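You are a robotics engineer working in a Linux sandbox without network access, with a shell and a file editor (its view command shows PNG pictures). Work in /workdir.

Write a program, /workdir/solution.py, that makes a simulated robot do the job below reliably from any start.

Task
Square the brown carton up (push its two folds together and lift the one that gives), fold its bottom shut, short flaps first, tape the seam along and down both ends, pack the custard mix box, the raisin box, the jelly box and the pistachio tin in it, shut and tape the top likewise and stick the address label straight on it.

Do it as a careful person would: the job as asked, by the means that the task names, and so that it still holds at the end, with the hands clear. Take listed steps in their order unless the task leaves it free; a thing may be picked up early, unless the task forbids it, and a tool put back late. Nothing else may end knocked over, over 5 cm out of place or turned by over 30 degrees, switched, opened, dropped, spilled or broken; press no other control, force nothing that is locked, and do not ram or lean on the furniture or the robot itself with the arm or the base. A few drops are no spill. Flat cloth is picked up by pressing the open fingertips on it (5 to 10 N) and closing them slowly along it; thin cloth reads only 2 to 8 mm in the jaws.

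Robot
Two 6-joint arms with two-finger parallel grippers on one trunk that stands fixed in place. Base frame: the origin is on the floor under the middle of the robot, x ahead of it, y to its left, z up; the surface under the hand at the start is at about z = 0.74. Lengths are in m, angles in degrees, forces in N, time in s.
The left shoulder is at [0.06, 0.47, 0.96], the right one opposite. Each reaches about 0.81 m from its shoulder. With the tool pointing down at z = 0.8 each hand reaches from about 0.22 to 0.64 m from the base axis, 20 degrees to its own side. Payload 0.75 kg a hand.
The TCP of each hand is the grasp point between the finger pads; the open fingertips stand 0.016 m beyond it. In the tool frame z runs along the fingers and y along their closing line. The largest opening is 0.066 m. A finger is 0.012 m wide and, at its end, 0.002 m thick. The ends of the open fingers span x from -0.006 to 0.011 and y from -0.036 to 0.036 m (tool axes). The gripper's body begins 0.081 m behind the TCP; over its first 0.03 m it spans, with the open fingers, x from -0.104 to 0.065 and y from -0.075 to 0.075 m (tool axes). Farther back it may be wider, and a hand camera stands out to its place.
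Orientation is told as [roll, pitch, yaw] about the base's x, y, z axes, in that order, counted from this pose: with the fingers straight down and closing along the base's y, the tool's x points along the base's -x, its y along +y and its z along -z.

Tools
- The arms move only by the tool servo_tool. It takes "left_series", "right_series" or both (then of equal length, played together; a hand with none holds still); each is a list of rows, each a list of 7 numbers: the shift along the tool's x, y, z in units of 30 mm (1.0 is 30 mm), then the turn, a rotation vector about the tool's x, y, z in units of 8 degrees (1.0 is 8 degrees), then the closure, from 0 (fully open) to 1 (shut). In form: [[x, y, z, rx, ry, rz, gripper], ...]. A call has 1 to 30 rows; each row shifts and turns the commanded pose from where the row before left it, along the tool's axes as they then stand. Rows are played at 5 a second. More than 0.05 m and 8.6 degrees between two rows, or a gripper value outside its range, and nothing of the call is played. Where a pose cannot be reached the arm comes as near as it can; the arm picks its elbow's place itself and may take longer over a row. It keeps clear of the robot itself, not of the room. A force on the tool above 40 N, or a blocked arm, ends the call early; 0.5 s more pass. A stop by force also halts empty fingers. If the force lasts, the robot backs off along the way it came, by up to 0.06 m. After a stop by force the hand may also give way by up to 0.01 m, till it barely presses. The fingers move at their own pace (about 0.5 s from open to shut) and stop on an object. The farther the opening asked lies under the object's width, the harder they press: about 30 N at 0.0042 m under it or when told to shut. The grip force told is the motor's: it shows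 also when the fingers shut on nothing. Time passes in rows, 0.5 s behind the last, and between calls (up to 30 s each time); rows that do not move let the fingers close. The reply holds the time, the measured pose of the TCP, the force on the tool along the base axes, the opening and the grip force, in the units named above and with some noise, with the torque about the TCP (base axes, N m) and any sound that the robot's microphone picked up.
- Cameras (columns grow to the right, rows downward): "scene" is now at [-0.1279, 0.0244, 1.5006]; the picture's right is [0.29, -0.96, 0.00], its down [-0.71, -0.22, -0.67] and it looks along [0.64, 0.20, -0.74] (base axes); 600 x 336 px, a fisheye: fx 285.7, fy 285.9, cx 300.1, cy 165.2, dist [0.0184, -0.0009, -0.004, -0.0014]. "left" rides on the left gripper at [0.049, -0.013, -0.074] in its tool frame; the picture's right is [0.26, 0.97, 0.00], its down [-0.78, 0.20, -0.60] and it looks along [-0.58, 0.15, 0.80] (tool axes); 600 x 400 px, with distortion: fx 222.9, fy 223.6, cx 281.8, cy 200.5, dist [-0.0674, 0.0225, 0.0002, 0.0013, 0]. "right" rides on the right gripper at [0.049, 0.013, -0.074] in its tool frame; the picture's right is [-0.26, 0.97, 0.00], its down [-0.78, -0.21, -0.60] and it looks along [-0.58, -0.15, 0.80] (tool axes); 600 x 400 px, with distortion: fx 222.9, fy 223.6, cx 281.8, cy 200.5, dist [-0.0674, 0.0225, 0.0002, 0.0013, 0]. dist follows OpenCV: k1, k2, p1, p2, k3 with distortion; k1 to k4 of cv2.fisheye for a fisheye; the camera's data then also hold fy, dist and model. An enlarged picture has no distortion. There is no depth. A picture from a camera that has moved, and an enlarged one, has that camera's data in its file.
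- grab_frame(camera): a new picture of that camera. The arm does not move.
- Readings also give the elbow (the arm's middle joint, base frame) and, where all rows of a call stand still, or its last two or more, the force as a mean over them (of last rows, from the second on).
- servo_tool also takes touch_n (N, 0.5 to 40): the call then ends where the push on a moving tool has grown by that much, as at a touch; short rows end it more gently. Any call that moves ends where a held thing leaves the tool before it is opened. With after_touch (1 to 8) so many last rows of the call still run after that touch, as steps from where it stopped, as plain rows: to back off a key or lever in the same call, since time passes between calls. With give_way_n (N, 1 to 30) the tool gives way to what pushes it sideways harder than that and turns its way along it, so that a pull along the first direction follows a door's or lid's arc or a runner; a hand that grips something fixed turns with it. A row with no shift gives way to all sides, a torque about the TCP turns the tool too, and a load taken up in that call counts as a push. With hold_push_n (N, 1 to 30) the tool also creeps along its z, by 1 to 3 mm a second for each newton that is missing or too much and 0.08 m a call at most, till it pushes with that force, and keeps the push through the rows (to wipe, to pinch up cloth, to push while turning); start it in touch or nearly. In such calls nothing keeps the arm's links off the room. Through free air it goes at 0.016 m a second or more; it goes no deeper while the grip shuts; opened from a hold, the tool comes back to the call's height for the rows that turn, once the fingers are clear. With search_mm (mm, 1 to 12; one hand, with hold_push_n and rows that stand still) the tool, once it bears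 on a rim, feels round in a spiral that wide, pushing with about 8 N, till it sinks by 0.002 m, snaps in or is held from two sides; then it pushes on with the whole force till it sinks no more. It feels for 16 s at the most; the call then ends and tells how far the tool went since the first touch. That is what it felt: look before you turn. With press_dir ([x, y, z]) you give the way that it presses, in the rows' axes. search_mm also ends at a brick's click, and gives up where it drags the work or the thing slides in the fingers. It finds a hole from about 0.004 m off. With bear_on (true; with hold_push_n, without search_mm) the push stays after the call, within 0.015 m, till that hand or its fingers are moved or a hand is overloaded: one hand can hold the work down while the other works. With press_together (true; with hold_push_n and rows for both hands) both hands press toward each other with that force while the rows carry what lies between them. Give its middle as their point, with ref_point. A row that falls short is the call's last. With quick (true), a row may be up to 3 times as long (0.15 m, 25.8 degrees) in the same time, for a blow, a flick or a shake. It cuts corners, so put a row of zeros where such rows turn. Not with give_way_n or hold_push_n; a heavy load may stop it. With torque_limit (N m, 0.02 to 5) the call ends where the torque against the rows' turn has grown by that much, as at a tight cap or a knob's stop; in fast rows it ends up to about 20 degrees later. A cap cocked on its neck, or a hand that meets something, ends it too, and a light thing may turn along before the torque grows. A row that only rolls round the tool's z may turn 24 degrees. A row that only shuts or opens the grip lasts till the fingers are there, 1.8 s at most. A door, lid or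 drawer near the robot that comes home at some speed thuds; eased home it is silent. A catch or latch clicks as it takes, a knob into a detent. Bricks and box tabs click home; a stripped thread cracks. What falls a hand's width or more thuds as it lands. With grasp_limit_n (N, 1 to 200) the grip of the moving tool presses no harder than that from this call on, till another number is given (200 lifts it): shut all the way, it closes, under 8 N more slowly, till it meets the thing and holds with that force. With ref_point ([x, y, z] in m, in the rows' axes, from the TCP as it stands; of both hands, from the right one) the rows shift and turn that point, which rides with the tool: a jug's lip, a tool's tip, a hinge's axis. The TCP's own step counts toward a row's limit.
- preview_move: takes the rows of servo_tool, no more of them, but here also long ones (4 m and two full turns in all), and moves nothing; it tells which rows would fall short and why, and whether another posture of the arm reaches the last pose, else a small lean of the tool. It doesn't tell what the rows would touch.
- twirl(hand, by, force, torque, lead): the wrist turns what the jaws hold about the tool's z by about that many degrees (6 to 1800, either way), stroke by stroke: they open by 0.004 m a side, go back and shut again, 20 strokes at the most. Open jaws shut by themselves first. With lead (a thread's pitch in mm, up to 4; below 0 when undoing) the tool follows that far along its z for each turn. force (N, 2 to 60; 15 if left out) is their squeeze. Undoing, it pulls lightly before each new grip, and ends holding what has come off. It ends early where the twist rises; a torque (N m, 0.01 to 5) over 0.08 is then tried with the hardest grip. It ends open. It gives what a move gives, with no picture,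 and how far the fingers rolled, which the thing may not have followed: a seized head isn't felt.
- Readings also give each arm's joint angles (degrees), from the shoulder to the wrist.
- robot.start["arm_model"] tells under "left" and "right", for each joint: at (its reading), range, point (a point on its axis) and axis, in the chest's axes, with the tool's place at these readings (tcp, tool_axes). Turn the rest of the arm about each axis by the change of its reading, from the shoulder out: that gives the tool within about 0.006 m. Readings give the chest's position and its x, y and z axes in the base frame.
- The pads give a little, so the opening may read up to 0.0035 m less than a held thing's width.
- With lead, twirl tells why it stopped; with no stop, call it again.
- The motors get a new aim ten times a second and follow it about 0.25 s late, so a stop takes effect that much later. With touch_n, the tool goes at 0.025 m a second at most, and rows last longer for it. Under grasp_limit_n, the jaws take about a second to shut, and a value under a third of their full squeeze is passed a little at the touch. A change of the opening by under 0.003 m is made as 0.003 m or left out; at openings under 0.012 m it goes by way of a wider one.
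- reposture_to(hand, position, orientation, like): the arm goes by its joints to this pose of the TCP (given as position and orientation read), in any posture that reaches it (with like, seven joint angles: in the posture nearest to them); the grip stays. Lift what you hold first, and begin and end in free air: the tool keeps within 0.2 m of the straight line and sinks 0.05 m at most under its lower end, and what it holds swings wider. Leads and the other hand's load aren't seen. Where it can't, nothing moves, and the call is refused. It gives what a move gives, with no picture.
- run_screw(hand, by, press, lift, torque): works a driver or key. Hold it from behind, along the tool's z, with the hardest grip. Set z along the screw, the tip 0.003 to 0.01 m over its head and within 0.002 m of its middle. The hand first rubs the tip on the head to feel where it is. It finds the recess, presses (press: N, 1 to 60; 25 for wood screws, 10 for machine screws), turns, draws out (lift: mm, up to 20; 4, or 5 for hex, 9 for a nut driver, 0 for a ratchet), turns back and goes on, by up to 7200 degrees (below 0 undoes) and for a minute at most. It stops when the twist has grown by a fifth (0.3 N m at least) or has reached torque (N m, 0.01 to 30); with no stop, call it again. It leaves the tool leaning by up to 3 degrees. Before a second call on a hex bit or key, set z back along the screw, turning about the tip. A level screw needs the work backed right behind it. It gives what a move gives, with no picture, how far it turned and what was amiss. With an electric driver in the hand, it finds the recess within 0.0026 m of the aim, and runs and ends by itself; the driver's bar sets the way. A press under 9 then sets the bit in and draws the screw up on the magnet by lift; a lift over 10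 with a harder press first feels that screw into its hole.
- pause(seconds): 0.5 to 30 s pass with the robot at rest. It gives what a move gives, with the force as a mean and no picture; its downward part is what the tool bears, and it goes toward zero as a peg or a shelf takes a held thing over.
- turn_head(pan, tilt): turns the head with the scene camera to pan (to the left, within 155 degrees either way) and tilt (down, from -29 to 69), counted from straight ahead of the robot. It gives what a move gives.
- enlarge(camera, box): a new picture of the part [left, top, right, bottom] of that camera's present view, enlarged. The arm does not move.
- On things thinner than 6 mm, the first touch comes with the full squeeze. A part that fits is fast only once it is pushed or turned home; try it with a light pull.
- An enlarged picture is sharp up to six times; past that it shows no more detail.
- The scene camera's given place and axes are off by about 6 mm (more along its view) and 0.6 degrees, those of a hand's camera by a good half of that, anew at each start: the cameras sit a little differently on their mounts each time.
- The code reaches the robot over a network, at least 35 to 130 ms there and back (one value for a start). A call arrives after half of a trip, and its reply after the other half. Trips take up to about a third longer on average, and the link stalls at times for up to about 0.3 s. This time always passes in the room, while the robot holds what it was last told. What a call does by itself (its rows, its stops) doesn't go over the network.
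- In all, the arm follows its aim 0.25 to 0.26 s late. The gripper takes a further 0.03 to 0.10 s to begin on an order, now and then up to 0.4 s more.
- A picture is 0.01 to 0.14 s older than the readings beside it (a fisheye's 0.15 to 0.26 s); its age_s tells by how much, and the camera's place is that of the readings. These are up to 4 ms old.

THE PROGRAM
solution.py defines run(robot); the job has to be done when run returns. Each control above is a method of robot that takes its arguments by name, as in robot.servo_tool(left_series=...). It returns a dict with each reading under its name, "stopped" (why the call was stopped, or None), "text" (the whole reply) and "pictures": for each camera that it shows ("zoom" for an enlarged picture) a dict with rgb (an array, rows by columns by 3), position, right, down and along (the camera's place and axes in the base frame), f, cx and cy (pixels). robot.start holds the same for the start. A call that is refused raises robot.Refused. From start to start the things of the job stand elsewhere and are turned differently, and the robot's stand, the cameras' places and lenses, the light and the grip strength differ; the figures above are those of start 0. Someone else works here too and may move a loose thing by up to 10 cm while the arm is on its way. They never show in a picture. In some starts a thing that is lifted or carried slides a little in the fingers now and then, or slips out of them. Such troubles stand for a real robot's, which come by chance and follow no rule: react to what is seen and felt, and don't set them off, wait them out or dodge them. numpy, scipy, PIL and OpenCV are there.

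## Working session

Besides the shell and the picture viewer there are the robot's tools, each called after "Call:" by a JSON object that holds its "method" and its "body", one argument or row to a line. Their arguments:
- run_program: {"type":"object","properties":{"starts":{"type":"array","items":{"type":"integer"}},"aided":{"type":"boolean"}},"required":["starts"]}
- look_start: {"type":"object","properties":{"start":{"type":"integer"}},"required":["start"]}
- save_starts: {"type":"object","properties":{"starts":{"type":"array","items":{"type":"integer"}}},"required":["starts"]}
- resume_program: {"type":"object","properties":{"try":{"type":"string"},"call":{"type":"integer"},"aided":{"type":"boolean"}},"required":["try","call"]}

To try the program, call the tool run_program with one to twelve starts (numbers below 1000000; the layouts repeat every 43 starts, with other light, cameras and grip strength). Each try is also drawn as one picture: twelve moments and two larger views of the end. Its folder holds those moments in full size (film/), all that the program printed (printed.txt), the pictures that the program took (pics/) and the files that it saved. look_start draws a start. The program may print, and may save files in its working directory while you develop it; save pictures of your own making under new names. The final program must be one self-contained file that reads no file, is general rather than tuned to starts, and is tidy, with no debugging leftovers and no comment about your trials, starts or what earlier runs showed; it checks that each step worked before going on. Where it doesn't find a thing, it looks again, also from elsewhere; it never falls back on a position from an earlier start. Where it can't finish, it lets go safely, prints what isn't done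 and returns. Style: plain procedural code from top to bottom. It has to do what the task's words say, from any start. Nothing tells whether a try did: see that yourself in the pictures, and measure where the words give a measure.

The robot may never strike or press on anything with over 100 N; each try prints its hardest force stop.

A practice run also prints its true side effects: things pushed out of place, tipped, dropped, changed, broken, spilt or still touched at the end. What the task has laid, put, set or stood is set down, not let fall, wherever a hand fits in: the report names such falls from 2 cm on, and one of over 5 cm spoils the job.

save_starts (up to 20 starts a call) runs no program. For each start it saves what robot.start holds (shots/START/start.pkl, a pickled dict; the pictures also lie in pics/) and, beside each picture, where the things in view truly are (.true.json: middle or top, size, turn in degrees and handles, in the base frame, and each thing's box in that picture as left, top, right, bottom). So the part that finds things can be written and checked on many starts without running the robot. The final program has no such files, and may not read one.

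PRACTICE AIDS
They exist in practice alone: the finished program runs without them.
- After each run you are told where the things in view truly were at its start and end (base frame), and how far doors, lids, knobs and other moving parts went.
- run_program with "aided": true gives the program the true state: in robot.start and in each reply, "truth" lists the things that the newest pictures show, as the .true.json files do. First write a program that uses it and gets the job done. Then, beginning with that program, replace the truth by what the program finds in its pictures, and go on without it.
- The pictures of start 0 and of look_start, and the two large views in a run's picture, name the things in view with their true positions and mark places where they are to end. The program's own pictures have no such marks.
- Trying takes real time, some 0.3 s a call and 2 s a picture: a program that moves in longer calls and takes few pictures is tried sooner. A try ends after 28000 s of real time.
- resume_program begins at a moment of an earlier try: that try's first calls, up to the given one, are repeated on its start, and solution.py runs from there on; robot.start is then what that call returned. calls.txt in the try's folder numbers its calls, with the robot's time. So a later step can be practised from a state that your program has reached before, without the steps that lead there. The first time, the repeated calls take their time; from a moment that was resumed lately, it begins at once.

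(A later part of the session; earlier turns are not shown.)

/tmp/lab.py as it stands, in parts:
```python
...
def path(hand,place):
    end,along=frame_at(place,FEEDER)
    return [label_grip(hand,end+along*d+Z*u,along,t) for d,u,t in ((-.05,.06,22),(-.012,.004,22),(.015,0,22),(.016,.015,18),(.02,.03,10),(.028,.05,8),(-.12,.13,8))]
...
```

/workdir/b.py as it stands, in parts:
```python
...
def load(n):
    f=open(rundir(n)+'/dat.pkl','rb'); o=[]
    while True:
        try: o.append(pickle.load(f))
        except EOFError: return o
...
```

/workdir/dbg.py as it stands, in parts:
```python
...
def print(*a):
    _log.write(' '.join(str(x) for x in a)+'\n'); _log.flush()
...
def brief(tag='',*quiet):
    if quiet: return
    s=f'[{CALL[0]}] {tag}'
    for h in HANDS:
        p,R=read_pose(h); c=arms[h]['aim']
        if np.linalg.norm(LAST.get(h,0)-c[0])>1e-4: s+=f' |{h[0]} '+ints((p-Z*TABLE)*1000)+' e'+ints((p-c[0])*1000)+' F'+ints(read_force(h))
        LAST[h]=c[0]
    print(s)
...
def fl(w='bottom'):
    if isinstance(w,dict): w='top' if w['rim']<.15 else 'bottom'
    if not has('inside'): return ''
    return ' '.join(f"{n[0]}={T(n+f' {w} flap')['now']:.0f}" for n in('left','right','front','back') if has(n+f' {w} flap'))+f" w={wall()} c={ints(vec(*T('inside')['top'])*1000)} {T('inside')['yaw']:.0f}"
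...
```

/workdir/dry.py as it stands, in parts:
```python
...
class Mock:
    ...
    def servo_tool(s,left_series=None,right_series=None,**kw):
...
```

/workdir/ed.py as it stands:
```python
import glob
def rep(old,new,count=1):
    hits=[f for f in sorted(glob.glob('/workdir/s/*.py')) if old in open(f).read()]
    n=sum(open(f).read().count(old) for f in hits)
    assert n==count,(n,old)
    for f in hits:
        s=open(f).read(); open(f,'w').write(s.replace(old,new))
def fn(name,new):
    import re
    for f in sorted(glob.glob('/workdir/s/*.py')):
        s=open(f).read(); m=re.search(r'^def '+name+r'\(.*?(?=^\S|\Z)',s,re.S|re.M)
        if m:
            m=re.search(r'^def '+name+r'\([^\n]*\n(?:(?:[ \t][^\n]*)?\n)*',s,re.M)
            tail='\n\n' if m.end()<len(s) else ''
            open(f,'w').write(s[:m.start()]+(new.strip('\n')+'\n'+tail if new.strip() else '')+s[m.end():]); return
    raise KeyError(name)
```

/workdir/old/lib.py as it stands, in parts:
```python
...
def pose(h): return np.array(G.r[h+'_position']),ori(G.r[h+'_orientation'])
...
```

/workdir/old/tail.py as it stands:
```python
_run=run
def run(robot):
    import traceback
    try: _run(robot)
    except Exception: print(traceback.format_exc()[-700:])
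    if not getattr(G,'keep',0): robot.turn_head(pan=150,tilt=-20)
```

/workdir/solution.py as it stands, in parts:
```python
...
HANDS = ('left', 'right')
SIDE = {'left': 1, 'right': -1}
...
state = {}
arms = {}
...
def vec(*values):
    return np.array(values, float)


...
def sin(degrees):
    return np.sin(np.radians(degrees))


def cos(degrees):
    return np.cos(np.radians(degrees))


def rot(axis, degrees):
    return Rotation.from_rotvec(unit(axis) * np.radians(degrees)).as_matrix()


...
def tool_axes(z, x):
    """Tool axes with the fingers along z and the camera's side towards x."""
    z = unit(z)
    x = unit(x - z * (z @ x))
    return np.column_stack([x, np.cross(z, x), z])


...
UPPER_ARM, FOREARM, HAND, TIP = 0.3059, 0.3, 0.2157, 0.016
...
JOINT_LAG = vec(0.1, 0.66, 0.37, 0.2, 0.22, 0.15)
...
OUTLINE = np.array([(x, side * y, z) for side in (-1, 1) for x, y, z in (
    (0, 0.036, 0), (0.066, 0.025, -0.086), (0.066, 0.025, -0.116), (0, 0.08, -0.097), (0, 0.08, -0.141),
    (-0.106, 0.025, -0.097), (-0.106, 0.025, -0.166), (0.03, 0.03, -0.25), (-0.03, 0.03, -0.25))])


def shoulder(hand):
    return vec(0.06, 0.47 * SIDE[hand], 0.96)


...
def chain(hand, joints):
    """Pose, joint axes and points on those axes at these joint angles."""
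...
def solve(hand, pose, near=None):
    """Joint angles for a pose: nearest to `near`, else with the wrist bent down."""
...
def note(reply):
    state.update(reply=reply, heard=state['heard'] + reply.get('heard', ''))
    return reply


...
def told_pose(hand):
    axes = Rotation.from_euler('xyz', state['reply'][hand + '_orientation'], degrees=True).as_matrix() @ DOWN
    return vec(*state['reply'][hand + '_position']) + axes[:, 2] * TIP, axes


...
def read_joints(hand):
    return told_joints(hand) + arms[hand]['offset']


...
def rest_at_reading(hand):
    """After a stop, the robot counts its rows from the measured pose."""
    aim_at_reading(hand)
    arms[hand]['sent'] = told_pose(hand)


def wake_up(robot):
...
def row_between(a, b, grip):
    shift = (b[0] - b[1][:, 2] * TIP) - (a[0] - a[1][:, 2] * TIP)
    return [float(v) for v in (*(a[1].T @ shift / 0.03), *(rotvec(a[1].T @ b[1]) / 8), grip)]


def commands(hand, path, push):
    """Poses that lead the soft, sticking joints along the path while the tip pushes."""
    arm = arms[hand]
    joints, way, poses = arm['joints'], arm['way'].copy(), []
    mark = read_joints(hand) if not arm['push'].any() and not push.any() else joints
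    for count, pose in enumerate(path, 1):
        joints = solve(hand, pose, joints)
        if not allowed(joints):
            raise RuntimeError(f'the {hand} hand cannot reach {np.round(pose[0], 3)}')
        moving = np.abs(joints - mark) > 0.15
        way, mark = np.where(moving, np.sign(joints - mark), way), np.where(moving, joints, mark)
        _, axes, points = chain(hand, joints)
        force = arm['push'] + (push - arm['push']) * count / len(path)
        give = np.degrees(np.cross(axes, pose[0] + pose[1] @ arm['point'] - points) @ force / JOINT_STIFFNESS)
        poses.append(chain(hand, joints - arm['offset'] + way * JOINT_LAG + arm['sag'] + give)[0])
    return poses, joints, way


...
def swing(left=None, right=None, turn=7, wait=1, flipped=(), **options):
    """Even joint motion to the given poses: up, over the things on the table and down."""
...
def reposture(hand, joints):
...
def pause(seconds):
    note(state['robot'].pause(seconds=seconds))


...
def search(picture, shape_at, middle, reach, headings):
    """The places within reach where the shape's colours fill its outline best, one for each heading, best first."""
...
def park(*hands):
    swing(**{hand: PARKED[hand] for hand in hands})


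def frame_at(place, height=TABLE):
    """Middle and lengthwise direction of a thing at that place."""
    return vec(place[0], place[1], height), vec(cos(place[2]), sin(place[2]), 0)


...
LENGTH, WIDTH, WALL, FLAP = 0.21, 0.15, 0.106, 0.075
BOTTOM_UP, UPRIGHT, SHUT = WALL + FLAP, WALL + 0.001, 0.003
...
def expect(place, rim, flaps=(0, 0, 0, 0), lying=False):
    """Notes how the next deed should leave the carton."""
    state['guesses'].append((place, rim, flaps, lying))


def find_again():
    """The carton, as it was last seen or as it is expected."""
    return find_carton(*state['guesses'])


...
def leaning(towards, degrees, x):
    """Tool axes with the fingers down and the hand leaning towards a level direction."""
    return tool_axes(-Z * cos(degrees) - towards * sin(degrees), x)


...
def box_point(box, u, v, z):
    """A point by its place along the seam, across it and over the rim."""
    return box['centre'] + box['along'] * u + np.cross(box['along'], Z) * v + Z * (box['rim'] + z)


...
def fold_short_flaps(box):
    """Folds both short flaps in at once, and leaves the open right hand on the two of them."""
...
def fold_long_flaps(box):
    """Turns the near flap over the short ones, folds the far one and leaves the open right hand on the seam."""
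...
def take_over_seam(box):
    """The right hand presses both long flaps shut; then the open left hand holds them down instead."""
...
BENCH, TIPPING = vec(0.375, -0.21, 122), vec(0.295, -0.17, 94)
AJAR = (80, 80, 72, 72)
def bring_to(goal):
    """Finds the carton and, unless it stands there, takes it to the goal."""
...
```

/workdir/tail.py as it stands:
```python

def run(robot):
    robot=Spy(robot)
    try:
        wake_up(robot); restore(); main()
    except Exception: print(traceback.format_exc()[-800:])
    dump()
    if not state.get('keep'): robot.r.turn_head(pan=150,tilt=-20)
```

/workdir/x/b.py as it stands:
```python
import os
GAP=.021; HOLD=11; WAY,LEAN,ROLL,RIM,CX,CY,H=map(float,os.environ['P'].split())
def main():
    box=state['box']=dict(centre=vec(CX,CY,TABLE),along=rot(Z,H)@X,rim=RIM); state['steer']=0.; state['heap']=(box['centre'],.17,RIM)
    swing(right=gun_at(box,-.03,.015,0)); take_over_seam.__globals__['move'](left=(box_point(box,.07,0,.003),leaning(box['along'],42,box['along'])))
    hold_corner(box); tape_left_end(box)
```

```bash
cd /workdir && cat > plat.py <<'E'
import sys,glob,re,os,collections; sys.path.insert(0,'/workdir')
import b as B
from solution import *
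np.set_printoptions(precision=3,suppress=True)
rows=collections.defaultdict(list)
for run in sys.argv[1:]:
  for d in sorted(glob.glob(f'runs/{run}_*')):
    if not os.path.exists(d+'/dat.pkl'): continue
    st=[(int(m[2]),int(m[1])) for m in re.finditer(r'^== (\d+) .*?\[(\d+)\]',open(d+'/log.txt').read(),re.M)]
    best={}
    for c,a,r,t,k in B.load(os.path.basename(d)):
        s=max([i for n,i in st if n<c] or [0])
        for h in HANDS:
            p,R=a[h]['sent']; P=p+OUTLINE@R.T; m=np.maximum(P[:,0]-.17,P[:,2]-.84); j=m.argmin()
            key=(s,h,a[h]['holds'],round(a[h]['grip'],1))
            if key not in best or m[j]<best[key][0]: best[key]=(round(m[j],3),os.path.basename(d),c,p,j)
    for k,v in best.items(): rows[k].append(v)
for k,v in sorted(rows.items(),key=lambda kv:kv[0][:2]):
    v.sort(key=lambda x:x[0])
    if v[0][0]<.03: print(k,len(v),[float(x[0]) for x in v[:5]],'median',v[len(v)//2][0],v[0][1:])
E
python3 plat.py 130 122 121 2>&1 | tail -30
```

```text
(0, 'right', None, 0.0) 32 [0.019, 0.019, 0.02, 0.02, 0.021] median 0.031 ('122_start101', 37, array([ 0.242, -0.038,  0.886]), np.int64(3))
(2, 'right', None, 1.0) 30 [0.009, 0.013, 0.024, 0.024, 0.026] median 0.115 ('121_start20', 111, array([ 0.291, -0.222,  0.887]), np.int64(12))
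(3, 'left', None, 1.0) 24 [0.028, 0.038, 0.04, 0.041, 0.042] median 0.047 ('130_start80', 144, array([ 0.292, -0.186,  0.9  ]), np.int64(14))
(3, 'right', None, 1.0) 24 [0.011, 0.011, 0.015, 0.015, 0.017] median 0.025 ('130_start80', 113, array([ 0.296, -0.163,  0.895]), np.int64(12))
(5, 'right', None, 1.0) 24 [0.029, 0.034, 0.034, 0.038, 0.038] median 0.044 ('130_start78', 332, array([ 0.358, -0.167,  0.899]), np.int64(13))
(6, 'left', None, 1.0) 24 [0.028, 0.035, 0.036, 0.037, 0.044] median 0.069 ('130_start80', 370, array([0.282, 0.146, 0.771]), np.int64(3))
(6, 'left', 'custard mix box', 1.0) 24 [0.028, 0.035, 0.036, 0.037, 0.044] median 0.049 ('130_start80', 371, array([0.282, 0.146, 0.771]), np.int64(3))
(6, 'right', None, 1.0) 24 [-0.007, -0.006, -0.005, -0.003, -0.003] median 0.002 ('130_start85', 414, array([ 0.289, -0.028,  0.76 ]), np.int64(5))
(6, 'right', None, 0.0) 24 [0.011, 0.012, 0.013, 0.013, 0.014] median 0.019 ('122_start87', 371, array([ 0.29 , -0.044,  0.774]), np.int64(5))
(6, 'right', 'custard mix box', 1.0) 24 [-0.007, -0.006, -0.005, -0.003, -0.003] median 0.002 ('130_start85', 415, array([ 0.289, -0.028,  0.76 ]), np.int64(5))
(7, 'right', None, 0.0) 24 [0.006, 0.008, 0.01, 0.011, 0.011] median 0.015 ('130_start206', 429, array([ 0.289, -0.024,  0.781]), np.int64(5))
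(7, 'right', None, 1.0) 24 [-0.012, -0.009, -0.008, -0.006, -0.005] median -0.002 ('130_start206', 430, array([ 0.287, -0.025,  0.761]), np.int64(5))
(7, 'right', 'pistachio tin', 1.0) 24 [-0.012, -0.009, -0.008, -0.006, -0.005] median -0.002 ('130_start206', 431, array([ 0.287, -0.025,  0.761]), np.int64(5))
(8, 'left', None, 0.0) 24 [0.0, 0.007, 0.01, 0.01, 0.013] median 0.047 ('130_start80', 460, array([ 0.282, -0.051,  0.748]), np.int64(14))
(8, 'left', 'jelly box', 1.0) 24 [0.01, 0.018, 0.019, 0.019, 0.02] median 0.047 ('130_start80', 458, array([ 0.28 , -0.047,  0.759]), np.int64(5))
(8, 'left', 'jelly box', 0.0) 24 [0.0, 0.007, 0.01, 0.01, 0.013] median 0.047 ('130_start80', 459, array([ 0.282, -0.051,  0.748]), np.int64(14))
(8, 'right', None, 0.0) 24 [-0.004, -0.002, -0.002, -0.001, 0.001] median 0.008 ('130_start85', 506, array([ 0.281, -0.028,  0.764]), np.int64(5))
(8, 'right', None, 1.0) 24 [-0.016, -0.014, -0.013, -0.007, -0.006] median -0.001 ('130_start85', 507, array([ 0.28 , -0.027,  0.747]), np.int64(5))
(8, 'right', 'jelly box', 1.0) 24 [-0.016, -0.014, -0.013, -0.007, -0.006] median -0.001 ('130_start85', 508, array([ 0.28 , -0.027,  0.747]), np.int64(5))
(9, 'left', None, 0.0) 24 [-0.0, 0.008, 0.01, 0.011, 0.012] median 0.047 ('130_start80', 499, array([ 0.282, -0.045,  0.747]), np.int64(14))
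(9, 'left', 'raisin box', 1.0) 24 [0.012, 0.018, 0.019, 0.022, 0.023] median 0.048 ('130_start80', 497, array([ 0.279, -0.046,  0.76 ]), np.int64(5))
(9, 'left', 'raisin box', 0.0) 24 [-0.0, 0.008, 0.01, 0.011, 0.012] median 0.047 ('130_start80', 498, array([ 0.282, -0.045,  0.747]), np.int64(14))
(9, 'right', None, 0.0) 24 [-0.002, 0.0, 0.0, 0.001, 0.001] median 0.008 ('130_start85', 545, array([ 0.283, -0.029,  0.766]), np.int64(5))
(9, 'right', None, 1.0) 24 [-0.018, -0.013, -0.012, -0.008, -0.006] median -0.002 ('122_start88', 553, array([ 0.279, -0.035,  0.75 ]), np.int64(5))
(9, 'right', 'raisin box', 1.0) 24 [-0.018, -0.013, -0.012, -0.008, -0.006] median -0.002 ('122_start88', 554, array([ 0.279, -0.035,  0.75 ]), np.int64(5))
(10, 'left', None, 0.0) 24 [0.007, 0.011, 0.012, 0.013, 0.014] median 0.019 ('122_start88', 591, array([ 0.212, -0.16 ,  0.889]), np.int64(1))
(10, 'left', None, 1.0) 24 [-0.003, -0.002, -0.001, 0.002, 0.004] median 0.012 ('130_start72', 533, array([ 0.309, -0.188,  0.825]), np.int64(15))
(10, 'left', None, 0.7) 24 [0.017, 0.018, 0.018, 0.02, 0.02] median 0.03 ('130_start78', 562, array([ 0.251, -0.091,  0.897]), np.int64(11))
(10, 'right', 'tape gun', 1.0) 24 [0.01, 0.012, 0.014, 0.016, 0.017] median 0.033 ('130_start85', 690, array([0.259, 0.053, 0.904]), np.int64(12))
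(11, 'right', None, 0.0) 24 [0.026, 0.089, 0.106, 0.107, 0.11] median 0.164 ('122_start88', 767, array([ 0.225, -0.282,  0.812]), np.int64(9))
```

```bash
cd /workdir && cat > /tmp/p.py <<'E'
import sys,itertools; sys.path.insert(0,'/workdir')
from solution import *
np.set_printoptions(precision=3,suppress=True)
BOX={'rail':((-.022,-.075,-.141),(.022,.075,-.097)),'mount':((-.106,-.025,-.166),(0,.025,-.097)),'cam':((0,-.012,-.116),(.066,.012,-.086)),'motor':((-.03,-.03,-.246),(.03,.03,-.141)),'fing':((-.02,-.04,-.097),(.02,.04,-.056))}
GR={n:np.stack(np.meshgrid(*[np.linspace(x,y,max(2,int((y-x)/.012)+1)) for x,y in zip(a,b)]),-1).reshape(-1,3) for n,(a,b) in BOX.items()}
def cloud(h,pose): return np.vstack([pose[0]+(g+(vec(0,-.013*SIDE[h],0) if n=='cam' else 0))@pose[1].T for n,g in GR.items()])
from scipy.spatial import cKDTree
for name,turn,lean,roll in [('now',4,55,0),('roll+12',4,55,12),('roll-12',4,55,-12),('roll+20',4,55,20),('lean50',4,50,0),('lean50 r12',4,50,12),('lean48 r12',4,48,12),('turn-2',-2,55,0),('turn0 r12',0,52,12)]:
  res=[]
  for dx,dy,da,rim in itertools.product((-.018,0,.018),(-.018,.018),(-6,0,6),(UPRIGHT,BOTTOM_UP)):
    c,along=frame_at(BENCH+vec(dx,dy,da)); box=dict(centre=c,along=along,rim=rim); ahead=np.cross(along,Z); aside=rot(Z,turn)@along
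    def left(angle, radius, v=0.0, out=0.0):
        u = LENGTH / 2 + 0.005 * cos(angle) - radius * sin(angle) + out
        return box_point(box, u, v, radius * cos(angle) - 0.002), leaning(aside, lean, -aside)@rot(Z,roll)
    def right(angle, v=0.0, out=0.0, radius=0.064):
        u = 0.033 - LENGTH / 2 - 0.003 * cos(angle) + (radius + 0.003) * sin(angle) - out
        return box_point(box, u, v, radius * cos(angle) - 0.002), tool_axes(-Z, -ahead)
    P=[left(0,.13,out=.03),left(0,.06,out=.02),left(0,.06),left(45,.056),left(70,.05,-.015),left(100,.045,-.03)]
    P+=[(P[-1][0]+along*.01+Z*.03,P[-1][1]),(P[-1][0]+along*.09+Z*.06,P[-1][1])]
    q=None;Q=[]
    for p in P:
        q=solve('left',p,q); Q.append(q if q is not None else np.full(6,np.nan))
    Q=np.array(Q); p,R=P[5]; O=p-Z*.012+OUTLINE@R.T
    A=np.maximum(O[:,0]-.17,O[:,2]-.84).min(); Bm=np.maximum(O[[5,14],0]-.2,O[[5,14],2]-.805).min()
    gap=cKDTree(cloud('left',P[5])).query(cloud('right',right(94,.03)))[0].min()
    res.append((np.abs(Q[:,4]).min(),np.abs(Q[:,5]).max(),np.abs(Q[:,3]).max(),A,Bm,gap,max(np.linalg.norm(p-HAND*R[:,2]-shoulder('left')) for p,R in P)))
  r=np.array(res); print(name,'q4min',r[:,0].min().round(),'q6max',r[:,1].max().round(),'q3max',r[:,2].max().round(),'A',r[:,3].min().round(3),np.median(r[:,3]).round(3),'B',r[:,4].min().round(3),'gap',r[:,5].min().round(3),'reach',r[:,6].max().round(3))
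E
python3 /tmp/p.py
```

```text
now q4min 4.0 q6max 169.0 q3max 113.0 A -0.006 0.031 B -0.011 gap 0.029 reach 0.565
roll+12 q4min 4.0 q6max 211.0 q3max 113.0 A -0.008 0.046 B -0.0 gap 0.037 reach 0.565
roll-12 q4min 4.0 q6max 157.0 q3max 113.0 A -0.004 0.033 B -0.005 gap 0.029 reach 0.565
roll+20 q4min 4.0 q6max 212.0 q3max 113.0 A 0.004 0.044 B 0.011 gap 0.044 reach 0.565
lean50 q4min 8.0 q6max 172.0 q3max 67.0 A 0.011 0.04 B 0.001 gap 0.022 reach 0.577
lean50 r12 q4min 8.0 q6max 193.0 q3max 67.0 A 0.008 0.045 B -0.001 gap 0.032 reach 0.577
lean48 r12 q4min 11.0 q6max 207.0 q3max 58.0 A 0.015 0.044 B 0.004 gap 0.03 reach 0.582
turn-2 q4min 1.0 q6max 357.0 q3max 177.0 A -0.006 0.044 B -0.006 gap 0.025 reach 0.558
turn0 r12 q4min 3.0 q6max 246.0 q3max 85.0 A 0.003 0.053 B 0.006 gap 0.032 reach 0.567
```

```bash
cd /workdir && cp keep/clean_d.py solution.py && cat >> solution.py <<'E'

import re
def run(robot):
    wake_up(robot); r=robot.start
    R=told_pose('left')[1]
    row=lambda v:[float(x) for x in R.T@np.array(v)/.03]+[0,0,0,1.]
    robot.servo_tool(left_series=[row((-.0,.03,.03))]*5+[row((0,0,0))],right_series=[[0,0,-1,0,0,0,0]]*6)
    note(robot.pause(seconds=.5)); rest_at_reading('left'); reposture('left',read_joints('left'))
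    a=arms['left']['sent']
    def probe(p,axes,way):
        b=(p,axes); rows=[row_between(a,b,1.)]+[row_between(b,(p+way*.008,axes),1.)]*28
        t=robot.preview_move(left_series=rows)['text']
        m=re.search(r'row (\d+): ([^;]*);\D*([\d.]+)',t)
        return (np.round(p+way*(.008*(int(m[1])-1)-float(m[3])),3).tolist(),int(m[1]),m[2][-5:]) if m else 'ok'
    for hd,lean,s in((130,55,-1),(130,45,-1),(130,65,-1),(130,30,-1),(150,55,-1),(130,55,1),(180,0,-1),(180,20,-1)):
        w=rot(Z,hd)@X; ax=leaning(w,lean,s*w)
        print(hd,lean,s,'Z',probe(vec(.22,0,.95),ax,-Z),'X',probe(vec(.42,0,.70),ax,-X),probe(vec(.42,0,.78),ax,-X))
E
```

```text
(no output)
```

Call:
{"method": "resume_program", "body": {
  "try": "131_start108",
  "call": 573
}}

```text
start 108: the program ran to its end; ended at 1004 s after 27 calls; force stops 0; side effects: none; picture: runs/134_start108/film.png
truly, at the start (base frame, m): brown carton middle [0.417, -0.054, 0.742], turned -71.0 degrees; custard mix box middle [0.332, 0.155, 0.771], turned -68.0 degrees; brown carton inside top [0.373, -0.069, 0.818], turned -71.0 degrees; raisin box middle [0.437, 0.187, 0.765], turned -68.0 degrees; jelly box middle [0.397, 0.3, 0.764], turned 16.0 degrees; pistachio tin middle [0.29, 0.273, 0.771], turned -71.0 degrees; address label middle [0.579, 0.135, 0.815], turned -80.0 degrees; brown carton left bottom flap middle [0.325, -0.054, 0.748], turned to 0.0 degrees (shut 90.0, open 0.0); brown carton front bottom flap middle [0.331, -0.084, 0.742], turned to 0.0 degrees (shut 90.0, open 0.0); brown carton left wall middle [0.407, -0.025, 0.748], turned to 2.0 degrees (shut 90.0, open 0.0); brown carton back bottom flap middle [0.38, -0.225, 0.751], turned to 0.0 degrees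 (shut 90.0, open 0.0); goods board middle [0.37, 0.227, 0.745], turned -71.0 degrees; brown carton back wall middle [0.467, -0.195, 0.751], turned to 178.0 degrees (shut 90.0, open 0.0); brown carton left top flap middle [0.49, 0.004, 0.748], turned to 0.0 degrees (shut 90.0, open 0.0); brown carton front top flap middle [0.503, -0.023, 0.742], turned to 0.0 degrees (shut 90.0, open 0.0); brown carton back top flap middle [0.553, -0.165, 0.751], turned to -0.0 degrees (shut 90.0, open 0.0)
truly, at the end (base frame, m): brown carton middle [0.434, -0.178, 0.795], turned -55.0 degrees; custard mix box middle [0.4, -0.26, 0.768], turned -55.0 degrees; brown carton inside top [0.371, -0.222, 0.748], turned -55.0 degrees; raisin box middle [0.347, -0.189, 0.805], turned 125.0 degrees; jelly box middle [0.399, -0.261, 0.803], turned -54.0 degrees; pistachio tin middle [0.345, -0.187, 0.769], turned 60.0 degrees; address label middle [0.579, 0.135, 0.815], turned -80.0 degrees; brown carton left top flap middle [0.326, -0.158, 0.871], turned to 46.3 degrees (shut 90.0, open 0.0); brown carton front top flap middle [0.446, -0.17, 0.883], turned to -23.1 degrees (shut 90.0, open 0.0); brown carton right top flap middle [0.42, -0.293, 0.876], turned to 34.6 degrees (shut 90.0, open 0.0); brown carton left wall middle [0.31, -0.136, 0.795], turned to 89.2 degrees (shut 90.0, open 0.0); brown carton back top flap middle [0.296, -0.278, 0.882], turned to -25.9 degrees (shut 90.0, open 0.0); brown carton left bottom flap middle [0.333, -0.167, 0.745], turned to 89.7 degrees (shut 90.0, open 0.0); brown carton right wall middle [0.433, -0.311, 0.795], turned to 89.2 degrees (shut 90.0, open 0.0); brown carton back wall middle [0.309, -0.268, 0.795], turned to 90.8 degrees (shut 90.0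, open 0.0); brown carton front bottom flap middle [0.403, -0.2, 0.742], turned to 90.0 degrees (shut 90.0, open 0.0)
truly, parts that move: brown carton left bottom flap turns from 90 (shut) to 0 (open) degrees: 0 at the start, 0 to 89.7 on the way, 89.7 at the end; brown carton front bottom flap turns from 90 (shut) to 0 (open) degrees: 0 at the start, 0 to 90 on the way, 90 at the end; brown carton left wall turns from 90 (shut) to 0 (open) degrees: 2 at the start, 2 to 89.2 on the way, 89.2 at the end; brown carton back bottom flap turns from 90 (shut) to 0 (open) degrees: 0 at the start, 0 to 90 on the way, 90 at the end; brown carton back wall turns from 90 (shut) to 0 (open) degrees: 178 at the start, 90.8 to 178 on the way, 90.8 at the end; brown carton left top flap turns from 90 (shut) to 0 (open) degrees: 0 at the start, 0 to 90.7 on the way, 46.3 at the end; brown carton front top flap turns from 90 (shut) to 0 (open) degrees: 0 at the start, -23.1 to 0 on the way, -23.1 at the end; brown carton back top flap turns from 90 (shut) to 0 (open) degrees: -0 at the start, -25.9 to -0 on the way, -25.9 at the end
130 55 -1 Z ([0.22, 0.0, 0.858], 13, ' body') X ([0.322, 0.0, 0.7], 14, ' body') ([0.306, 0.0, 0.78], 16, ' body')
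130 45 -1 Z ([0.22, 0.0, 0.832], 17, ' body') X ([0.299, 0.0, 0.7], 17, ' body') ([0.306, 0.0, 0.78], 16, ' body')
130 65 -1 Z ([0.22, 0.0, 0.885], 10, ' body') X ([0.339, 0.0, 0.7], 12, ' body') ([0.313, 0.0, 0.78], 15, ' body')
130 30 -1 Z ([0.22, 0.0, 0.804], 20, ' body') X ([0.297, 0.0, 0.7], 17, ' body') ([0.293, 0.0, 0.78], 18, ' body')
150 55 -1 Z ([0.22, 0.0, 0.858], 13, ' body') X ([0.357, 0.0, 0.7], 10, ' body') ([0.341, 0.0, 0.78], 12, ' body')
130 55 1 Z ([0.22, 0.0, 0.834], 16, ' body') X ([0.322, 0.0, 0.7], 14, ' body') ([0.3, 0.0, 0.78], 17, ' body')
180 0 -1 Z ok X ([0.423, 0.0, 0.7], 1, 'lder)') ([0.2, 0.0, 0.78], 29, ' body')
180 20 -1 Z ([0.22, 0.0, 0.788], 22, ' body') X ([0.332, 0.0, 0.7], 13, ' body') ([0.226, 0.0, 0.78], 26, ' body')
```

```bash
cd /workdir && ./clean.py
```

```text
unknown set()
2228 lines, longest 151
```

```bash
cd /workdir && sed -i "s/for name,turn,lean,roll in \[.*/for name,turn,lean,roll,k in [('now',4,55,0,1),('fixed',4,55,0,0),('half',4,55,0,.5),('fixed53',4,53,0,0),('fixed2',2,55,0,0),('fixed2 53',2,53,0,0),('fixed6',6,55,0,0)]:/; s/aside=rot(Z,turn)@along/aside=rot(Z,turn-da*(1-k))@along/; s/A=np.maximum(O\[:,0\]-.17,O\[:,2\]-.84).min()/A=(p+vec(-.106,.012,-.135)@R.T)[0]-.187/" /tmp/p.py && python3 /tmp/p.py; grep -n "aside" s/30_carton.py | tail -5; grep -n "poses.append(chain" s/10_base.py; cat tail.py; grep -n "^== 10\|^== 11" runs/130_start72/log.txt
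```

```text
now q4min 4.0 q6max 169.0 q3max 113.0 A -0.014 0.021 B -0.011 gap 0.029 reach 0.565
fixed q4min 11.0 q6max 150.0 q3max 97.0 A -0.001 0.02 B -0.006 gap 0.025 reach 0.558
half q4min 7.0 q6max 159.0 q3max 103.0 A -0.008 0.02 B -0.011 gap 0.027 reach 0.561
fixed53 q4min 11.0 q6max 153.0 q3max 85.0 A -0.001 0.02 B -0.006 gap 0.022 reach 0.563
fixed2 q4min 8.0 q6max 156.0 q3max 100.0 A 0.004 0.025 B -0.003 gap 0.023 reach 0.556
fixed2 53 q4min 9.0 q6max 159.0 q3max 87.0 A 0.004 0.025 B -0.003 gap 0.021 reach 0.561
fixed6 q4min 13.0 q6max 145.0 q3max 93.0 A -0.005 0.016 B -0.01 gap 0.026 reach 0.56
86:        if aside < 0.13:
88:    aside, half = min(aside, 0.09), half - 0.002 * (aside > 0.055)
97:            tips, axes = in_reach(hand, middle + ahead * aside + across * SIDE[hand] * (half + 0.002 + out),
306:    aside = rot(Z, 4) @ along
310:        return box_point(box, u, v, radius * cos(angle) - 0.002), leaning(aside, 55, -aside)
219:        poses.append(chain(hand, joints - arm['offset'] + way * JOINT_LAG + arm['sag'] + give)[0])

def run(robot):
    robot=Spy(robot)
    try:
        wake_up(robot); restore(); main()
    except Exception: print(traceback.format_exc()[-800:])
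    dump()
    if not state.get('keep'): robot.r.turn_head(pan=150,tilt=-20)
221:== 10 shut and tape the top [512] t=950.9
295:== 11 take the label [665] t=1201.7
```

```bash
cd /workdir && cat > /tmp/e.py <<'E'
from ed import *
rep("    aside = rot(Z, 4) @ along\n","    aside = rot(Z, 4) @ frame_at(BENCH)[1]\n")
rep("        poses.append(chain(hand, joints - arm['offset'] + way * JOINT_LAG + arm['sag'] + give)[0])",
    "        poses.append(off_platform(chain(hand, joints - arm['offset'] + way * JOINT_LAG + arm['sag'] + give)[0]))")
rep('''def commands(hand, path, push):''','''def off_platform(pose):
    """The pose, moved ahead or up where the gripper's heel would come too near the robot's platform."""
    ahead, _, up = (PLATFORM_EDGE - pose[0] - HEEL @ pose[1].T).T
    inside = (ahead > 0) & (up > 0)
    return pose[0] + min(X * (ahead * inside).max(), Z * (up * inside).max(), key=np.linalg.norm), pose[1]


def commands(hand, path, push):''')
rep('''(-0.03, 0.03, -0.25))])
''','''(-0.03, 0.03, -0.25))])
HEEL = np.array([(-0.106, y, z) for y in (-0.012, 0.012) for z in np.linspace(-0.097, -0.135, 9)])
PLATFORM_EDGE = vec(0.189, 0, 0.828)
''')
E
PYTHONPATH=.:$PYTHONPATH python3 /tmp/e.py && ./clean.py && cat > /tmp/p.py <<'E'
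import sys,glob,re,os,collections; sys.path.insert(0,'/workdir')
import b as B
from solution import *
np.set_printoptions(precision=3,suppress=True)
rows=collections.defaultdict(list)
for run in ('130','122','121','129','128'):
  for d in sorted(glob.glob(f'runs/{run}_*')):
    st=[(int(m[2]),int(m[1])) for m in re.finditer(r'^== (\d+) .*?\[(\d+)\]',open(d+'/log.txt').read(),re.M)]
    for c,a,r,t,k in B.load(os.path.basename(d)):
        s=max([i for n,i in st if n<c] or [0])
        for h in HANDS:
            sh=off_platform(a[h]['sent'])[0]-a[h]['sent'][0]
            if np.abs(sh).max()>1e-6: rows[s,h].append((round(np.linalg.norm(sh),4),os.path.basename(d),c,'x' if sh[0]>0 else 'z'))
for k,v in sorted(rows.items()): print(k,len(v),len({x[1] for x in v}),sorted(v)[::-1][:3])
E
python3 /tmp/p.py
cat > x/q.py <<'E'
def main():
    BENCH[:]=(.358,-.225,128)
    box=bring_to(BENCH); print('box',box['place']); BENCH[:]=(.375,-.21,122)
    box=find_again(); print('box',box['place'])
    fold_short_flaps(box); brief('short'); print(fl(box))
    expect(box['place'], box['rim'], AJAR)
    fold_long_flaps(box); take_over_seam(box); park('right'); print(fl(box)); state['keep']=True
E
./b.py k,q 130_start72 512
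```

```text
unknown set()
2237 lines, longest 151
(7, 'right') 2 1 [(np.float64(0.0003), '130_start206', 431, 'z'), (np.float64(0.0003), '130_start206', 430, 'z')]
(8, 'right') 26 13 [(np.float64(0.0111), '130_start206', 481, 'z'), (np.float64(0.0111), '130_start206', 480, 'z'), (np.float64(0.0111), '122_start87', 456, 'z')]
(9, 'right') 20 10 [(np.float64(0.0093), '130_start206', 520, 'z'), (np.float64(0.0093), '130_start206', 519, 'z'), (np.float64(0.0082), '130_start85', 547, 'z')]
resume 130_start72 512
```

```bash
cd /workdir && cat > /tmp/p2.py <<'E'
import sys,glob,re,os; sys.path.insert(0,'/workdir')
import b as B
exec(open('/workdir/s/10_base.py').read())
np.set_printoptions(precision=3,suppress=True)
for run,calls in (('130_start206',range(478,483)),('122_start87',range(454,458)),('130_start85',(507,508))):
    for c,a,r,t,k in B.load(run):
        if c in calls:
            p,R=a['right']['sent']; state['reply']=r; m,M=told_pose('right')
            print(run,c,p,m,'lean',np.degrees(np.arccos(-R[2,2])).round(1),'heel',(p+HEEL[[0,9]]@R.T).ravel(),'meas',(m+HEEL[0]@M.T))
E
python3 /tmp/p2.py
```

```text
130_start206 478 [ 0.289 -0.023  0.782] [ 0.29  -0.029  0.785] lean 14.8 heel [ 0.161 -0.027  0.849  0.165 -0.051  0.85 ] meas [ 0.162 -0.032  0.851]
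130_start206 479 [ 0.29  -0.023  0.773] [ 0.291 -0.027  0.778] lean 15.2 heel [ 0.162 -0.027  0.839  0.165 -0.051  0.84 ] meas [ 0.163 -0.03   0.843]
130_start206 480 [ 0.286 -0.028  0.75 ] [ 0.289 -0.029  0.757] lean 14.7 heel [ 0.159 -0.033  0.817  0.162 -0.056  0.818] meas [ 0.161 -0.033  0.823]
130_start206 481 [ 0.286 -0.028  0.75 ] [ 0.289 -0.03   0.755] lean 14.7 heel [ 0.159 -0.033  0.817  0.162 -0.056  0.818] meas [ 0.16  -0.034  0.821]
130_start206 482 [ 0.289 -0.02   0.795] [ 0.288 -0.029  0.783] lean 15.4 heel [ 0.161 -0.026  0.86   0.164 -0.05   0.861] meas [ 0.16  -0.032  0.849]
122_start87 454 [ 0.289 -0.047  0.758] [ 0.29  -0.043  0.769] lean 10.0 heel [ 0.168 -0.034  0.835  0.169 -0.058  0.836] meas [ 0.169 -0.03   0.846]
122_start87 455 [ 0.289 -0.047  0.74 ] [ 0.288 -0.042  0.751] lean 9.9 heel [ 0.168 -0.035  0.817  0.168 -0.059  0.818] meas [ 0.167 -0.032  0.829]
122_start87 456 [ 0.289 -0.047  0.74 ] [ 0.289 -0.043  0.75 ] lean 9.9 heel [ 0.168 -0.035  0.817  0.168 -0.059  0.818] meas [ 0.167 -0.033  0.827]
122_start87 457 [ 0.292 -0.039  0.784] [ 0.289 -0.042  0.776] lean 10.3 heel [ 0.171 -0.028  0.86   0.171 -0.052  0.86 ] meas [ 0.168 -0.031  0.854]
130_start85 507 [ 0.28  -0.027  0.747] [ 0.288 -0.028  0.753] lean 12.2 heel [ 0.155 -0.026  0.819  0.157 -0.05   0.819] meas [ 0.163 -0.027  0.824]
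130_start85 508 [ 0.28  -0.027  0.747] [ 0.288 -0.029  0.752] lean 12.2 heel [ 0.155 -0.026  0.819  0.157 -0.05   0.819] meas [ 0.163 -0.028  0.823]
```

```bash
cd /workdir && cp keep/clean_d.py solution.py && cat >> solution.py <<'E'

import re
def run(robot):
    wake_up(robot); r=robot.start
    R=told_pose('left')[1]
    row=lambda v:[float(x) for x in R.T@np.array(v)/.03]+[0,0,0,1.]
    robot.servo_tool(left_series=[row((-.0,.03,.03))]*5+[row((0,0,0))],right_series=[[0,0,-1,0,0,0,0]]*6)
    note(robot.pause(seconds=.5)); rest_at_reading('left'); reposture('left',read_joints('left')); rest_at_reading('right'); reposture('right',read_joints('right'))
    park('left'); swing(right=(vec(.29,-.04,1.0),leaning(-X,10,X)))
    a=arms['right']['sent']
    def probe(p,axes,way):
        b=(p,axes); rows=[row_between(a,b,0.)]+[row_between(b,(p+way*.003,axes),0.)]*28
        t=robot.preview_move(right_series=rows)['text']
        m=re.search(r'row (\d+): ([^;]*);\D*([\d.]+)',t)
        if not m: return 'ok'
        q=p+way*(.003*(int(m[1])-1)-float(m[3]))
        return (round(q[2],3),np.round(q+axes@vec(-.106,0,-.097),3)[[0,2]].tolist(),m[3],m[2][-5:])
    for lean in (0,10,15,25):
        print(lean,[probe(vec(x,-.04,.795),leaning(-X,lean,X),-Z) for x in (.25,.27,.29,.31)])
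E
```

```text
(no output)
```

Call:
{"method": "resume_program", "body": {
  "try": "131_start108",
  "call": 573
}}

```text
start 108: the program ran to its end; ended at 1019 s after 23 calls; force stops 0; side effects: none; picture: runs/135_start108/film.png
truly, at the start (base frame, m): brown carton middle [0.417, -0.054, 0.742], turned -71.0 degrees; custard mix box middle [0.332, 0.155, 0.771], turned -68.0 degrees; brown carton inside top [0.373, -0.069, 0.818], turned -71.0 degrees; raisin box middle [0.437, 0.187, 0.765], turned -68.0 degrees; jelly box middle [0.397, 0.3, 0.764], turned 16.0 degrees; pistachio tin middle [0.29, 0.273, 0.771], turned -71.0 degrees; address label middle [0.579, 0.135, 0.815], turned -80.0 degrees; brown carton left bottom flap middle [0.325, -0.054, 0.748], turned to 0.0 degrees (shut 90.0, open 0.0); brown carton front bottom flap middle [0.331, -0.084, 0.742], turned to 0.0 degrees (shut 90.0, open 0.0); brown carton left wall middle [0.407, -0.025, 0.748], turned to 2.0 degrees (shut 90.0, open 0.0); brown carton back bottom flap middle [0.38, -0.225, 0.751], turned to 0.0 degrees (shut 90.0, open 0.0); goods board middle [0.37, 0.227, 0.745], turned -71.0 degrees; brown carton back wall middle [0.467, -0.195, 0.751], turned to 178.0 degrees (shut 90.0, open 0.0); brown carton left top flap middle [0.49, 0.004, 0.748], turned to 0.0 degrees (shut 90.0, open 0.0); brown carton front top flap middle [0.503, -0.023, 0.742], turned to 0.0 degrees (shut 90.0, open 0.0); brown carton back top flap middle [0.553, -0.165, 0.751], turned to -0.0 degrees (shut 90.0, open 0.0)
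truly, at the end (base frame, m): brown carton middle [0.434, -0.178, 0.795], turned -55.0 degrees; custard mix box middle [0.4, -0.26, 0.768], turned -55.0 degrees; jelly box middle [0.399, -0.261, 0.803], turned -54.0 degrees; address label middle [0.579, 0.135, 0.815], turned -80.0 degrees; brown carton left top flap middle [0.326, -0.158, 0.871], turned to 46.3 degrees (shut 90.0, open 0.0); brown carton left wall middle [0.31, -0.136, 0.795], turned to 89.2 degrees (shut 90.0, open 0.0); brown carton front top flap middle [0.446, -0.17, 0.883], turned to -23.1 degrees (shut 90.0, open 0.0); brown carton back top flap middle [0.296, -0.278, 0.882], turned to -25.9 degrees (shut 90.0, open 0.0); brown carton back wall middle [0.309, -0.268, 0.795], turned to 90.8 degrees (shut 90.0, open 0.0); brown carton right top flap middle [0.42, -0.293, 0.876], turned to 34.6 degrees (shut 90.0, open 0.0); brown carton front bottom flap middle [0.403, -0.2, 0.742], turned to 90.0 degrees (shut 90.0, open 0.0); brown carton back bottom flap middle [0.341, -0.246, 0.742], turned to 90.0 degrees (shut 90.0, open 0.0); brown carton right wall middle [0.433, -0.311, 0.795], turned to 89.2 degrees (shut 90.0, open 0.0); goods board middle [0.37, 0.227, 0.745], turned -71.0 degrees; brown carton right bottom flap middle [0.411, -0.28, 0.745], turned to 89.7 degrees (shut 90.0, open 0.0); label feeder middle [0.605, 0.14, 0.777], turned -80.0 degrees
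truly, parts that move: brown carton left bottom flap turns from 90 (shut) to 0 (open) degrees: 0 at the start, 0 to 89.7 on the way, 89.7 at the end; brown carton front bottom flap turns from 90 (shut) to 0 (open) degrees: 0 at the start, 0 to 90 on the way, 90 at the end; brown carton left wall turns from 90 (shut) to 0 (open) degrees: 2 at the start, 2 to 89.2 on the way, 89.2 at the end; brown carton back bottom flap turns from 90 (shut) to 0 (open) degrees: 0 at the start, 0 to 90 on the way, 90 at the end; brown carton back wall turns from 90 (shut) to 0 (open) degrees: 178 at the start, 90.8 to 178 on the way, 90.8 at the end; brown carton left top flap turns from 90 (shut) to 0 (open) degrees: 0 at the start, 0 to 90.7 on the way, 46.3 at the end; brown carton front top flap turns from 90 (shut) to 0 (open) degrees: 0 at the start, -23.1 to 0 on the way, -23.1 at the end; brown carton back top flap turns from 90 (shut) to 0 (open) degrees: -0 at the start, -25.9 to -0 on the way, -25.9 at the end
0 [(np.float64(0.726), [0.144, 0.823], '0.003', ' body'), (np.float64(0.726), [0.164, 0.823], '0.003', ' body'), 'ok', 'ok']
10 [(np.float64(0.747), [0.129, 0.824], '0.006', ' body'), (np.float64(0.746), [0.149, 0.823], '0.005', ' body'), (np.float64(0.746), [0.169, 0.823], '0.005', ' body'), (np.float64(0.729), [0.189, 0.806], '0.006', ' body')]
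15 [(np.float64(0.757), [0.123, 0.823], '0.004', ' body'), (np.float64(0.757), [0.143, 0.823], '0.004', ' body'), (np.float64(0.757), [0.163, 0.823], '0.004', ' body'), (np.float64(0.75), [0.183, 0.816], '0.003', ' body')]
25 [(np.float64(0.781), [0.113, 0.824], '0.004', ' body'), (np.float64(0.781), [0.133, 0.824], '0.004', ' body'), (np.float64(0.781), [0.153, 0.824], '0.004', ' body'), (np.float64(0.781), [0.173, 0.824], '0.004', ' body')]
```

```bash
cd /workdir && ./clean.py
```

```text
unknown set()
2237 lines, longest 151
```

```bash
cd /workdir && sed -i 's/^PLATFORM_EDGE = .*/PLATFORM_EDGE = vec(0.189, 0, 0.824)/' s/10_base.py && ./b.py k,q 130_start72 512
```

```text
resume 130_start72 512
```

Call:
{"method": "resume_program", "body": {
  "try": "130_start72",
  "call": 512,
  "aided": true
}}

```text
start 72: the program ran to its end; ended at 1061 s after 64 calls; force stops 0; side effects: kit carton back top is still touched; kit carton front top is still touched; picture: runs/136_start72/film.png
truly, at the start (base frame, m): brown carton middle [0.397, -0.119, 0.742], turned -74.0 degrees; custard mix box middle [0.321, 0.095, 0.771], turned -90.0 degrees; brown carton inside top [0.352, -0.132, 0.818], turned -74.0 degrees; raisin box middle [0.43, 0.085, 0.765], turned -90.0 degrees; jelly box middle [0.436, 0.204, 0.764], turned -6.0 degrees; pistachio tin middle [0.327, 0.22, 0.771], turned -93.0 degrees; address label middle [0.644, 0.064, 0.815], turned -105.0 degrees; brown carton left bottom flap middle [0.305, -0.114, 0.748], turned to 0.0 degrees (shut 90.0, open 0.0); brown carton front bottom flap middle [0.31, -0.144, 0.742], turned to 0.0 degrees (shut 90.0, open 0.0); brown carton left wall middle [0.389, -0.09, 0.748],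 turned to 2.0 degrees (shut 90.0, open 0.0); brown carton back bottom flap middle [0.351, -0.288, 0.751], turned to 0.0 degrees (shut 90.0, open 0.0); brown carton left top flap middle [0.473, -0.065, 0.748], turned to 0.0 degrees (shut 90.0, open 0.0); brown carton back wall middle [0.439, -0.263, 0.751], turned to 178.0 degrees (shut 90.0, open 0.0); brown carton front top flap middle [0.485, -0.093, 0.742], turned to 0.0 degrees (shut 90.0, open 0.0); brown carton back top flap middle [0.527, -0.237, 0.751], turned to 0.0 degrees (shut 90.0, open 0.0); goods board middle [0.383, 0.147, 0.745], turned -93.0 degrees
truly, at the end (base frame, m): brown carton middle [0.424, -0.175, 0.795], turned -53.0 degrees; custard mix box middle [0.392, -0.259, 0.768], turned -52.0 degrees; brown carton inside top [0.363, -0.222, 0.748], turned -53.0 degrees; raisin box middle [0.335, -0.188, 0.805], turned -52.0 degrees; jelly box middle [0.39, -0.256, 0.803], turned 128.0 degrees; pistachio tin middle [0.334, -0.187, 0.769], turned 34.0 degrees; address label middle [0.644, 0.064, 0.815], turned -105.0 degrees; brown carton left top flap middle [0.321, -0.168, 0.844], turned to 90.0 degrees (shut 90.0, open 0.0); brown carton left wall middle [0.298, -0.137, 0.795], turned to 89.9 degrees (shut 90.0, open 0.0); brown carton back top flap middle [0.332, -0.246, 0.848], turned to 90.3 degrees (shut 90.0, open 0.0); brown carton front top flap middle [0.394, -0.199, 0.848], turned to 90.3 degrees (shut 90.0, open 0.0); brown carton left bottom flap middle [0.321, -0.168, 0.745], turned to 89.7 degrees (shut 90.0, open 0.0); brown carton back wall middle [0.302, -0.269, 0.795], turned to 90.1 degrees (shut 90.0, open 0.0); brown carton right top flap middle [0.405, -0.277, 0.844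], turned to 90.0 degrees (shut 90.0, open 0.0); brown carton back bottom flap middle [0.332, -0.246, 0.742], turned to 90.0 degrees (shut 90.0, open 0.0); brown carton front bottom flap middle [0.394, -0.199, 0.742], turned to 90.0 degrees (shut 90.0, open 0.0)
truly, parts that move: brown carton left bottom flap turns from 90 (shut) to 0 (open) degrees: 0 at the start, 0 to 106 on the way, 89.7 at the end; brown carton front bottom flap turns from 90 (shut) to 0 (open) degrees: 0 at the start, -3.4 to 90.3 on the way, 90 at the end; brown carton left wall turns from 90 (shut) to 0 (open) degrees: 2 at the start, 2 to 134.2 on the way, 89.9 at the end; brown carton back bottom flap turns from 90 (shut) to 0 (open) degrees: 0 at the start, -11.1 to 90.3 on the way, 90 at the end; brown carton left top flap turns from 90 (shut) to 0 (open) degrees: 0 at the start, 0 to 105.7 on the way, 90 at the end; brown carton back wall turns from 90 (shut) to 0 (open) degrees: 178 at the start, 45.8 to 178 on the way, 90.1 at the end; brown carton front top flap turns from 90 (shut) to 0 (open) degrees: 0 at the start, -41.8 to 90.3 on the way, 90.3 at the end; brown carton back top flap turns from 90 (shut) to 0 (open) degrees: 0 at the start, -50.9 to 90.3 on the way, 90.3 at the end
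```

```bash
cd /workdir && ./clean.py; cut -c1-190 runs/136_*/log.txt | grep -v "   R " | tail -50
```

```text
unknown set()
2237 lines, longest 151
[2] seen 1 scene 377,-218 [125.9   0.3 -12.5  -1.1 -21.3 -27.6] 0.91 234
  lies [-0.   0.1] 0.89 218
[8] pinch 0.0026 |l 324,496,257 e-6,-4,-3 F0,0,-1 |r 441,-170,129 e-1,1,3 F0,0,9
[15] seen 2 scene 362,-224 [128.    0.4 -10.9  -1.  -12.6 -27.2] 0.88 228
[17] seen 3 scene 361,-224 [128.    0.4 -10.9  -1.1 -12.6 -27.2] 0.88 226
[19] seen 4 scene 362,-224 [128.    0.3 -10.9  -1.  -12.6 -27.2] 0.88 228
[19] stands l=0 r=0 f=-12 b=-28 w=89.9 c=366,-222,748 -52 |r 296,-636,255 e-4,4,-5 F3,-3,2
box [  0.3616  -0.2243 127.9787]
[21] seen 5 scene 362,-224 [128.    0.4 -10.8  -0.9 -12.6 -27.2] 0.89 228
box [  0.3617  -0.2244 127.9831]
  lies [-0.1  0.1] 0.85 174
[28] 0 l=3 r=0 f=-12 b=-28 w=89.9 c=366,-222,748 -52 |l 291,-137,164 e-3,0,-1 F-2,4,1 |r 408,-283,169 e0,1,0 F5,2,0
[29] 20 l=22 r=18 f=-12 b=-28 w=89.9 c=366,-222,748 -52 |l 304,-155,160 e-2,-1,-1 F-4,8,3 |r 396,-267,167 e2,-2,1 F9,0,0
[30] 45 l=46 r=40 f=-12 b=-28 w=89.9 c=366,-222,748 -52 |l 317,-171,146 e-2,-1,1 F-3,6,6 |r 382,-249,155 e1,-1,1 F2,-2,4
[31] 70 l=79 r=56 f=-12 b=-28 w=89.9 c=366,-222,748 -52 |l 325,-182,120 e12,4,-2 F0,5,5 |r 385,-231,142 e0,-1,0 F-3,-5,2
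[32] 99 l=106 r=71 f=-12 b=-28 w=89.9 c=366,-222,748 -52 |l 308,-196,96 e6,-1,-2 F-1,6,7 |r 391,-215,127 e-1,-1,0 F-4,-4,2
[33] 100 l=106 r=94 f=-12 b=-28 w=89.9 c=366,-222,748 -52 |l 308,-197,96 e6,-1,-1 F-1,5,8 |r 389,-211,101 e1,-1,0 F1,-1,5
  gap 7.5 1.21
  gap 2.5 1.57
  gap 2.5 1.59
[41] l=94 r=94 f=-12 b=-28 w=89.9 c=364,-220,748 -52 |l 246,-124,150 e0,1,-5 F1,-6,-3 |r 384,-205,100 e1,-1,-1 F0,-1,4
[41] short
l=94 r=94 f=-12 b=-28 w=89.9 c=364,-220,748 -52
[45] pinch 0.0023 |l 246,-236,150 e1,-1,2 F-1,8,4
[46] near 36 l=96 r=96 f=-12 b=33 w=89.9 c=363,-220,748 -52 |l 282,-206,148 e-1,-2,4 F2,-8,-2
[47] near 56 l=96 r=96 f=-12 b=52 w=89.9 c=363,-221,748 -52 |l 291,-200,138 e-1,-2,5 F0,1,3
[48] l=87 r=87 f=-12 b=53 w=89.9 c=363,-221,748 -52 |r 430,-179,175 e2,0,1 F-5,-4,-1
[49] -12.554507468317233 l=87 r=87 f=-12 b=56 w=89.9 c=363,-220,748 -52 |l 292,-199,135 e0,-1,3 F0,0,9 |r 412,-192,172 e0,-1,-2 F6,5,0
[50] 1.7227462658413835 l=88 r=88 f=4 b=58 w=89.9 c=363,-220,748 -52 |l 293,-198,134 e1,-1,1 F-6,-3,10 |r 397,-203,173 e-3,-3,-2 F9,6,-1
[51] 15 l=88 r=88 f=19 b=58 w=89.9 c=363,-220,748 -52 |l 293,-198,133 e1,-1,1 F-5,-3,10 |r 386,-212,171 e-3,-3,-5 F9,7,-1
[52] 30 l=88 r=88 f=33 b=59 w=89.9 c=363,-221,748 -52 |l 293,-199,133 e1,-1,1 F-5,-2,10 |r 375,-221,166 e-2,-3,-4 F11,7,1
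[53] 42 l=88 r=88 f=44 b=59 w=89.9 c=363,-222,748 -52 |l 293,-199,133 e1,-1,0 F-4,-3,9 |r 368,-227,160 e-1,-2,-3 F9,7,1
[54] 52 l=88 r=88 f=53 b=59 w=89.9 c=363,-222,748 -52 |l 293,-199,133 e1,-1,0 F-2,-5,9 |r 363,-231,149 e-3,-3,0 F6,2,7
[55] l=88 r=88 f=57 b=56 w=89.9 c=363,-222,748 -52 |l 292,-199,135 e1,-1,2 F-3,2,3 |r 361,-232,140 e-4,-4,-1 F3,1,6
[57] l=88 r=88 f=57 b=54 w=89.9 c=363,-222,748 -53 |l 248,-111,151 e1,-1,0 F1,-4,-4
[58] l=90 r=90 f=90 b=90 w=89.9 c=363,-222,748 -53 |r 363,-230,110 e-2,-2,0 F2,0,14
l=90 r=90 f=90 b=90 w=89.9 c=363,-222,748 -53
```

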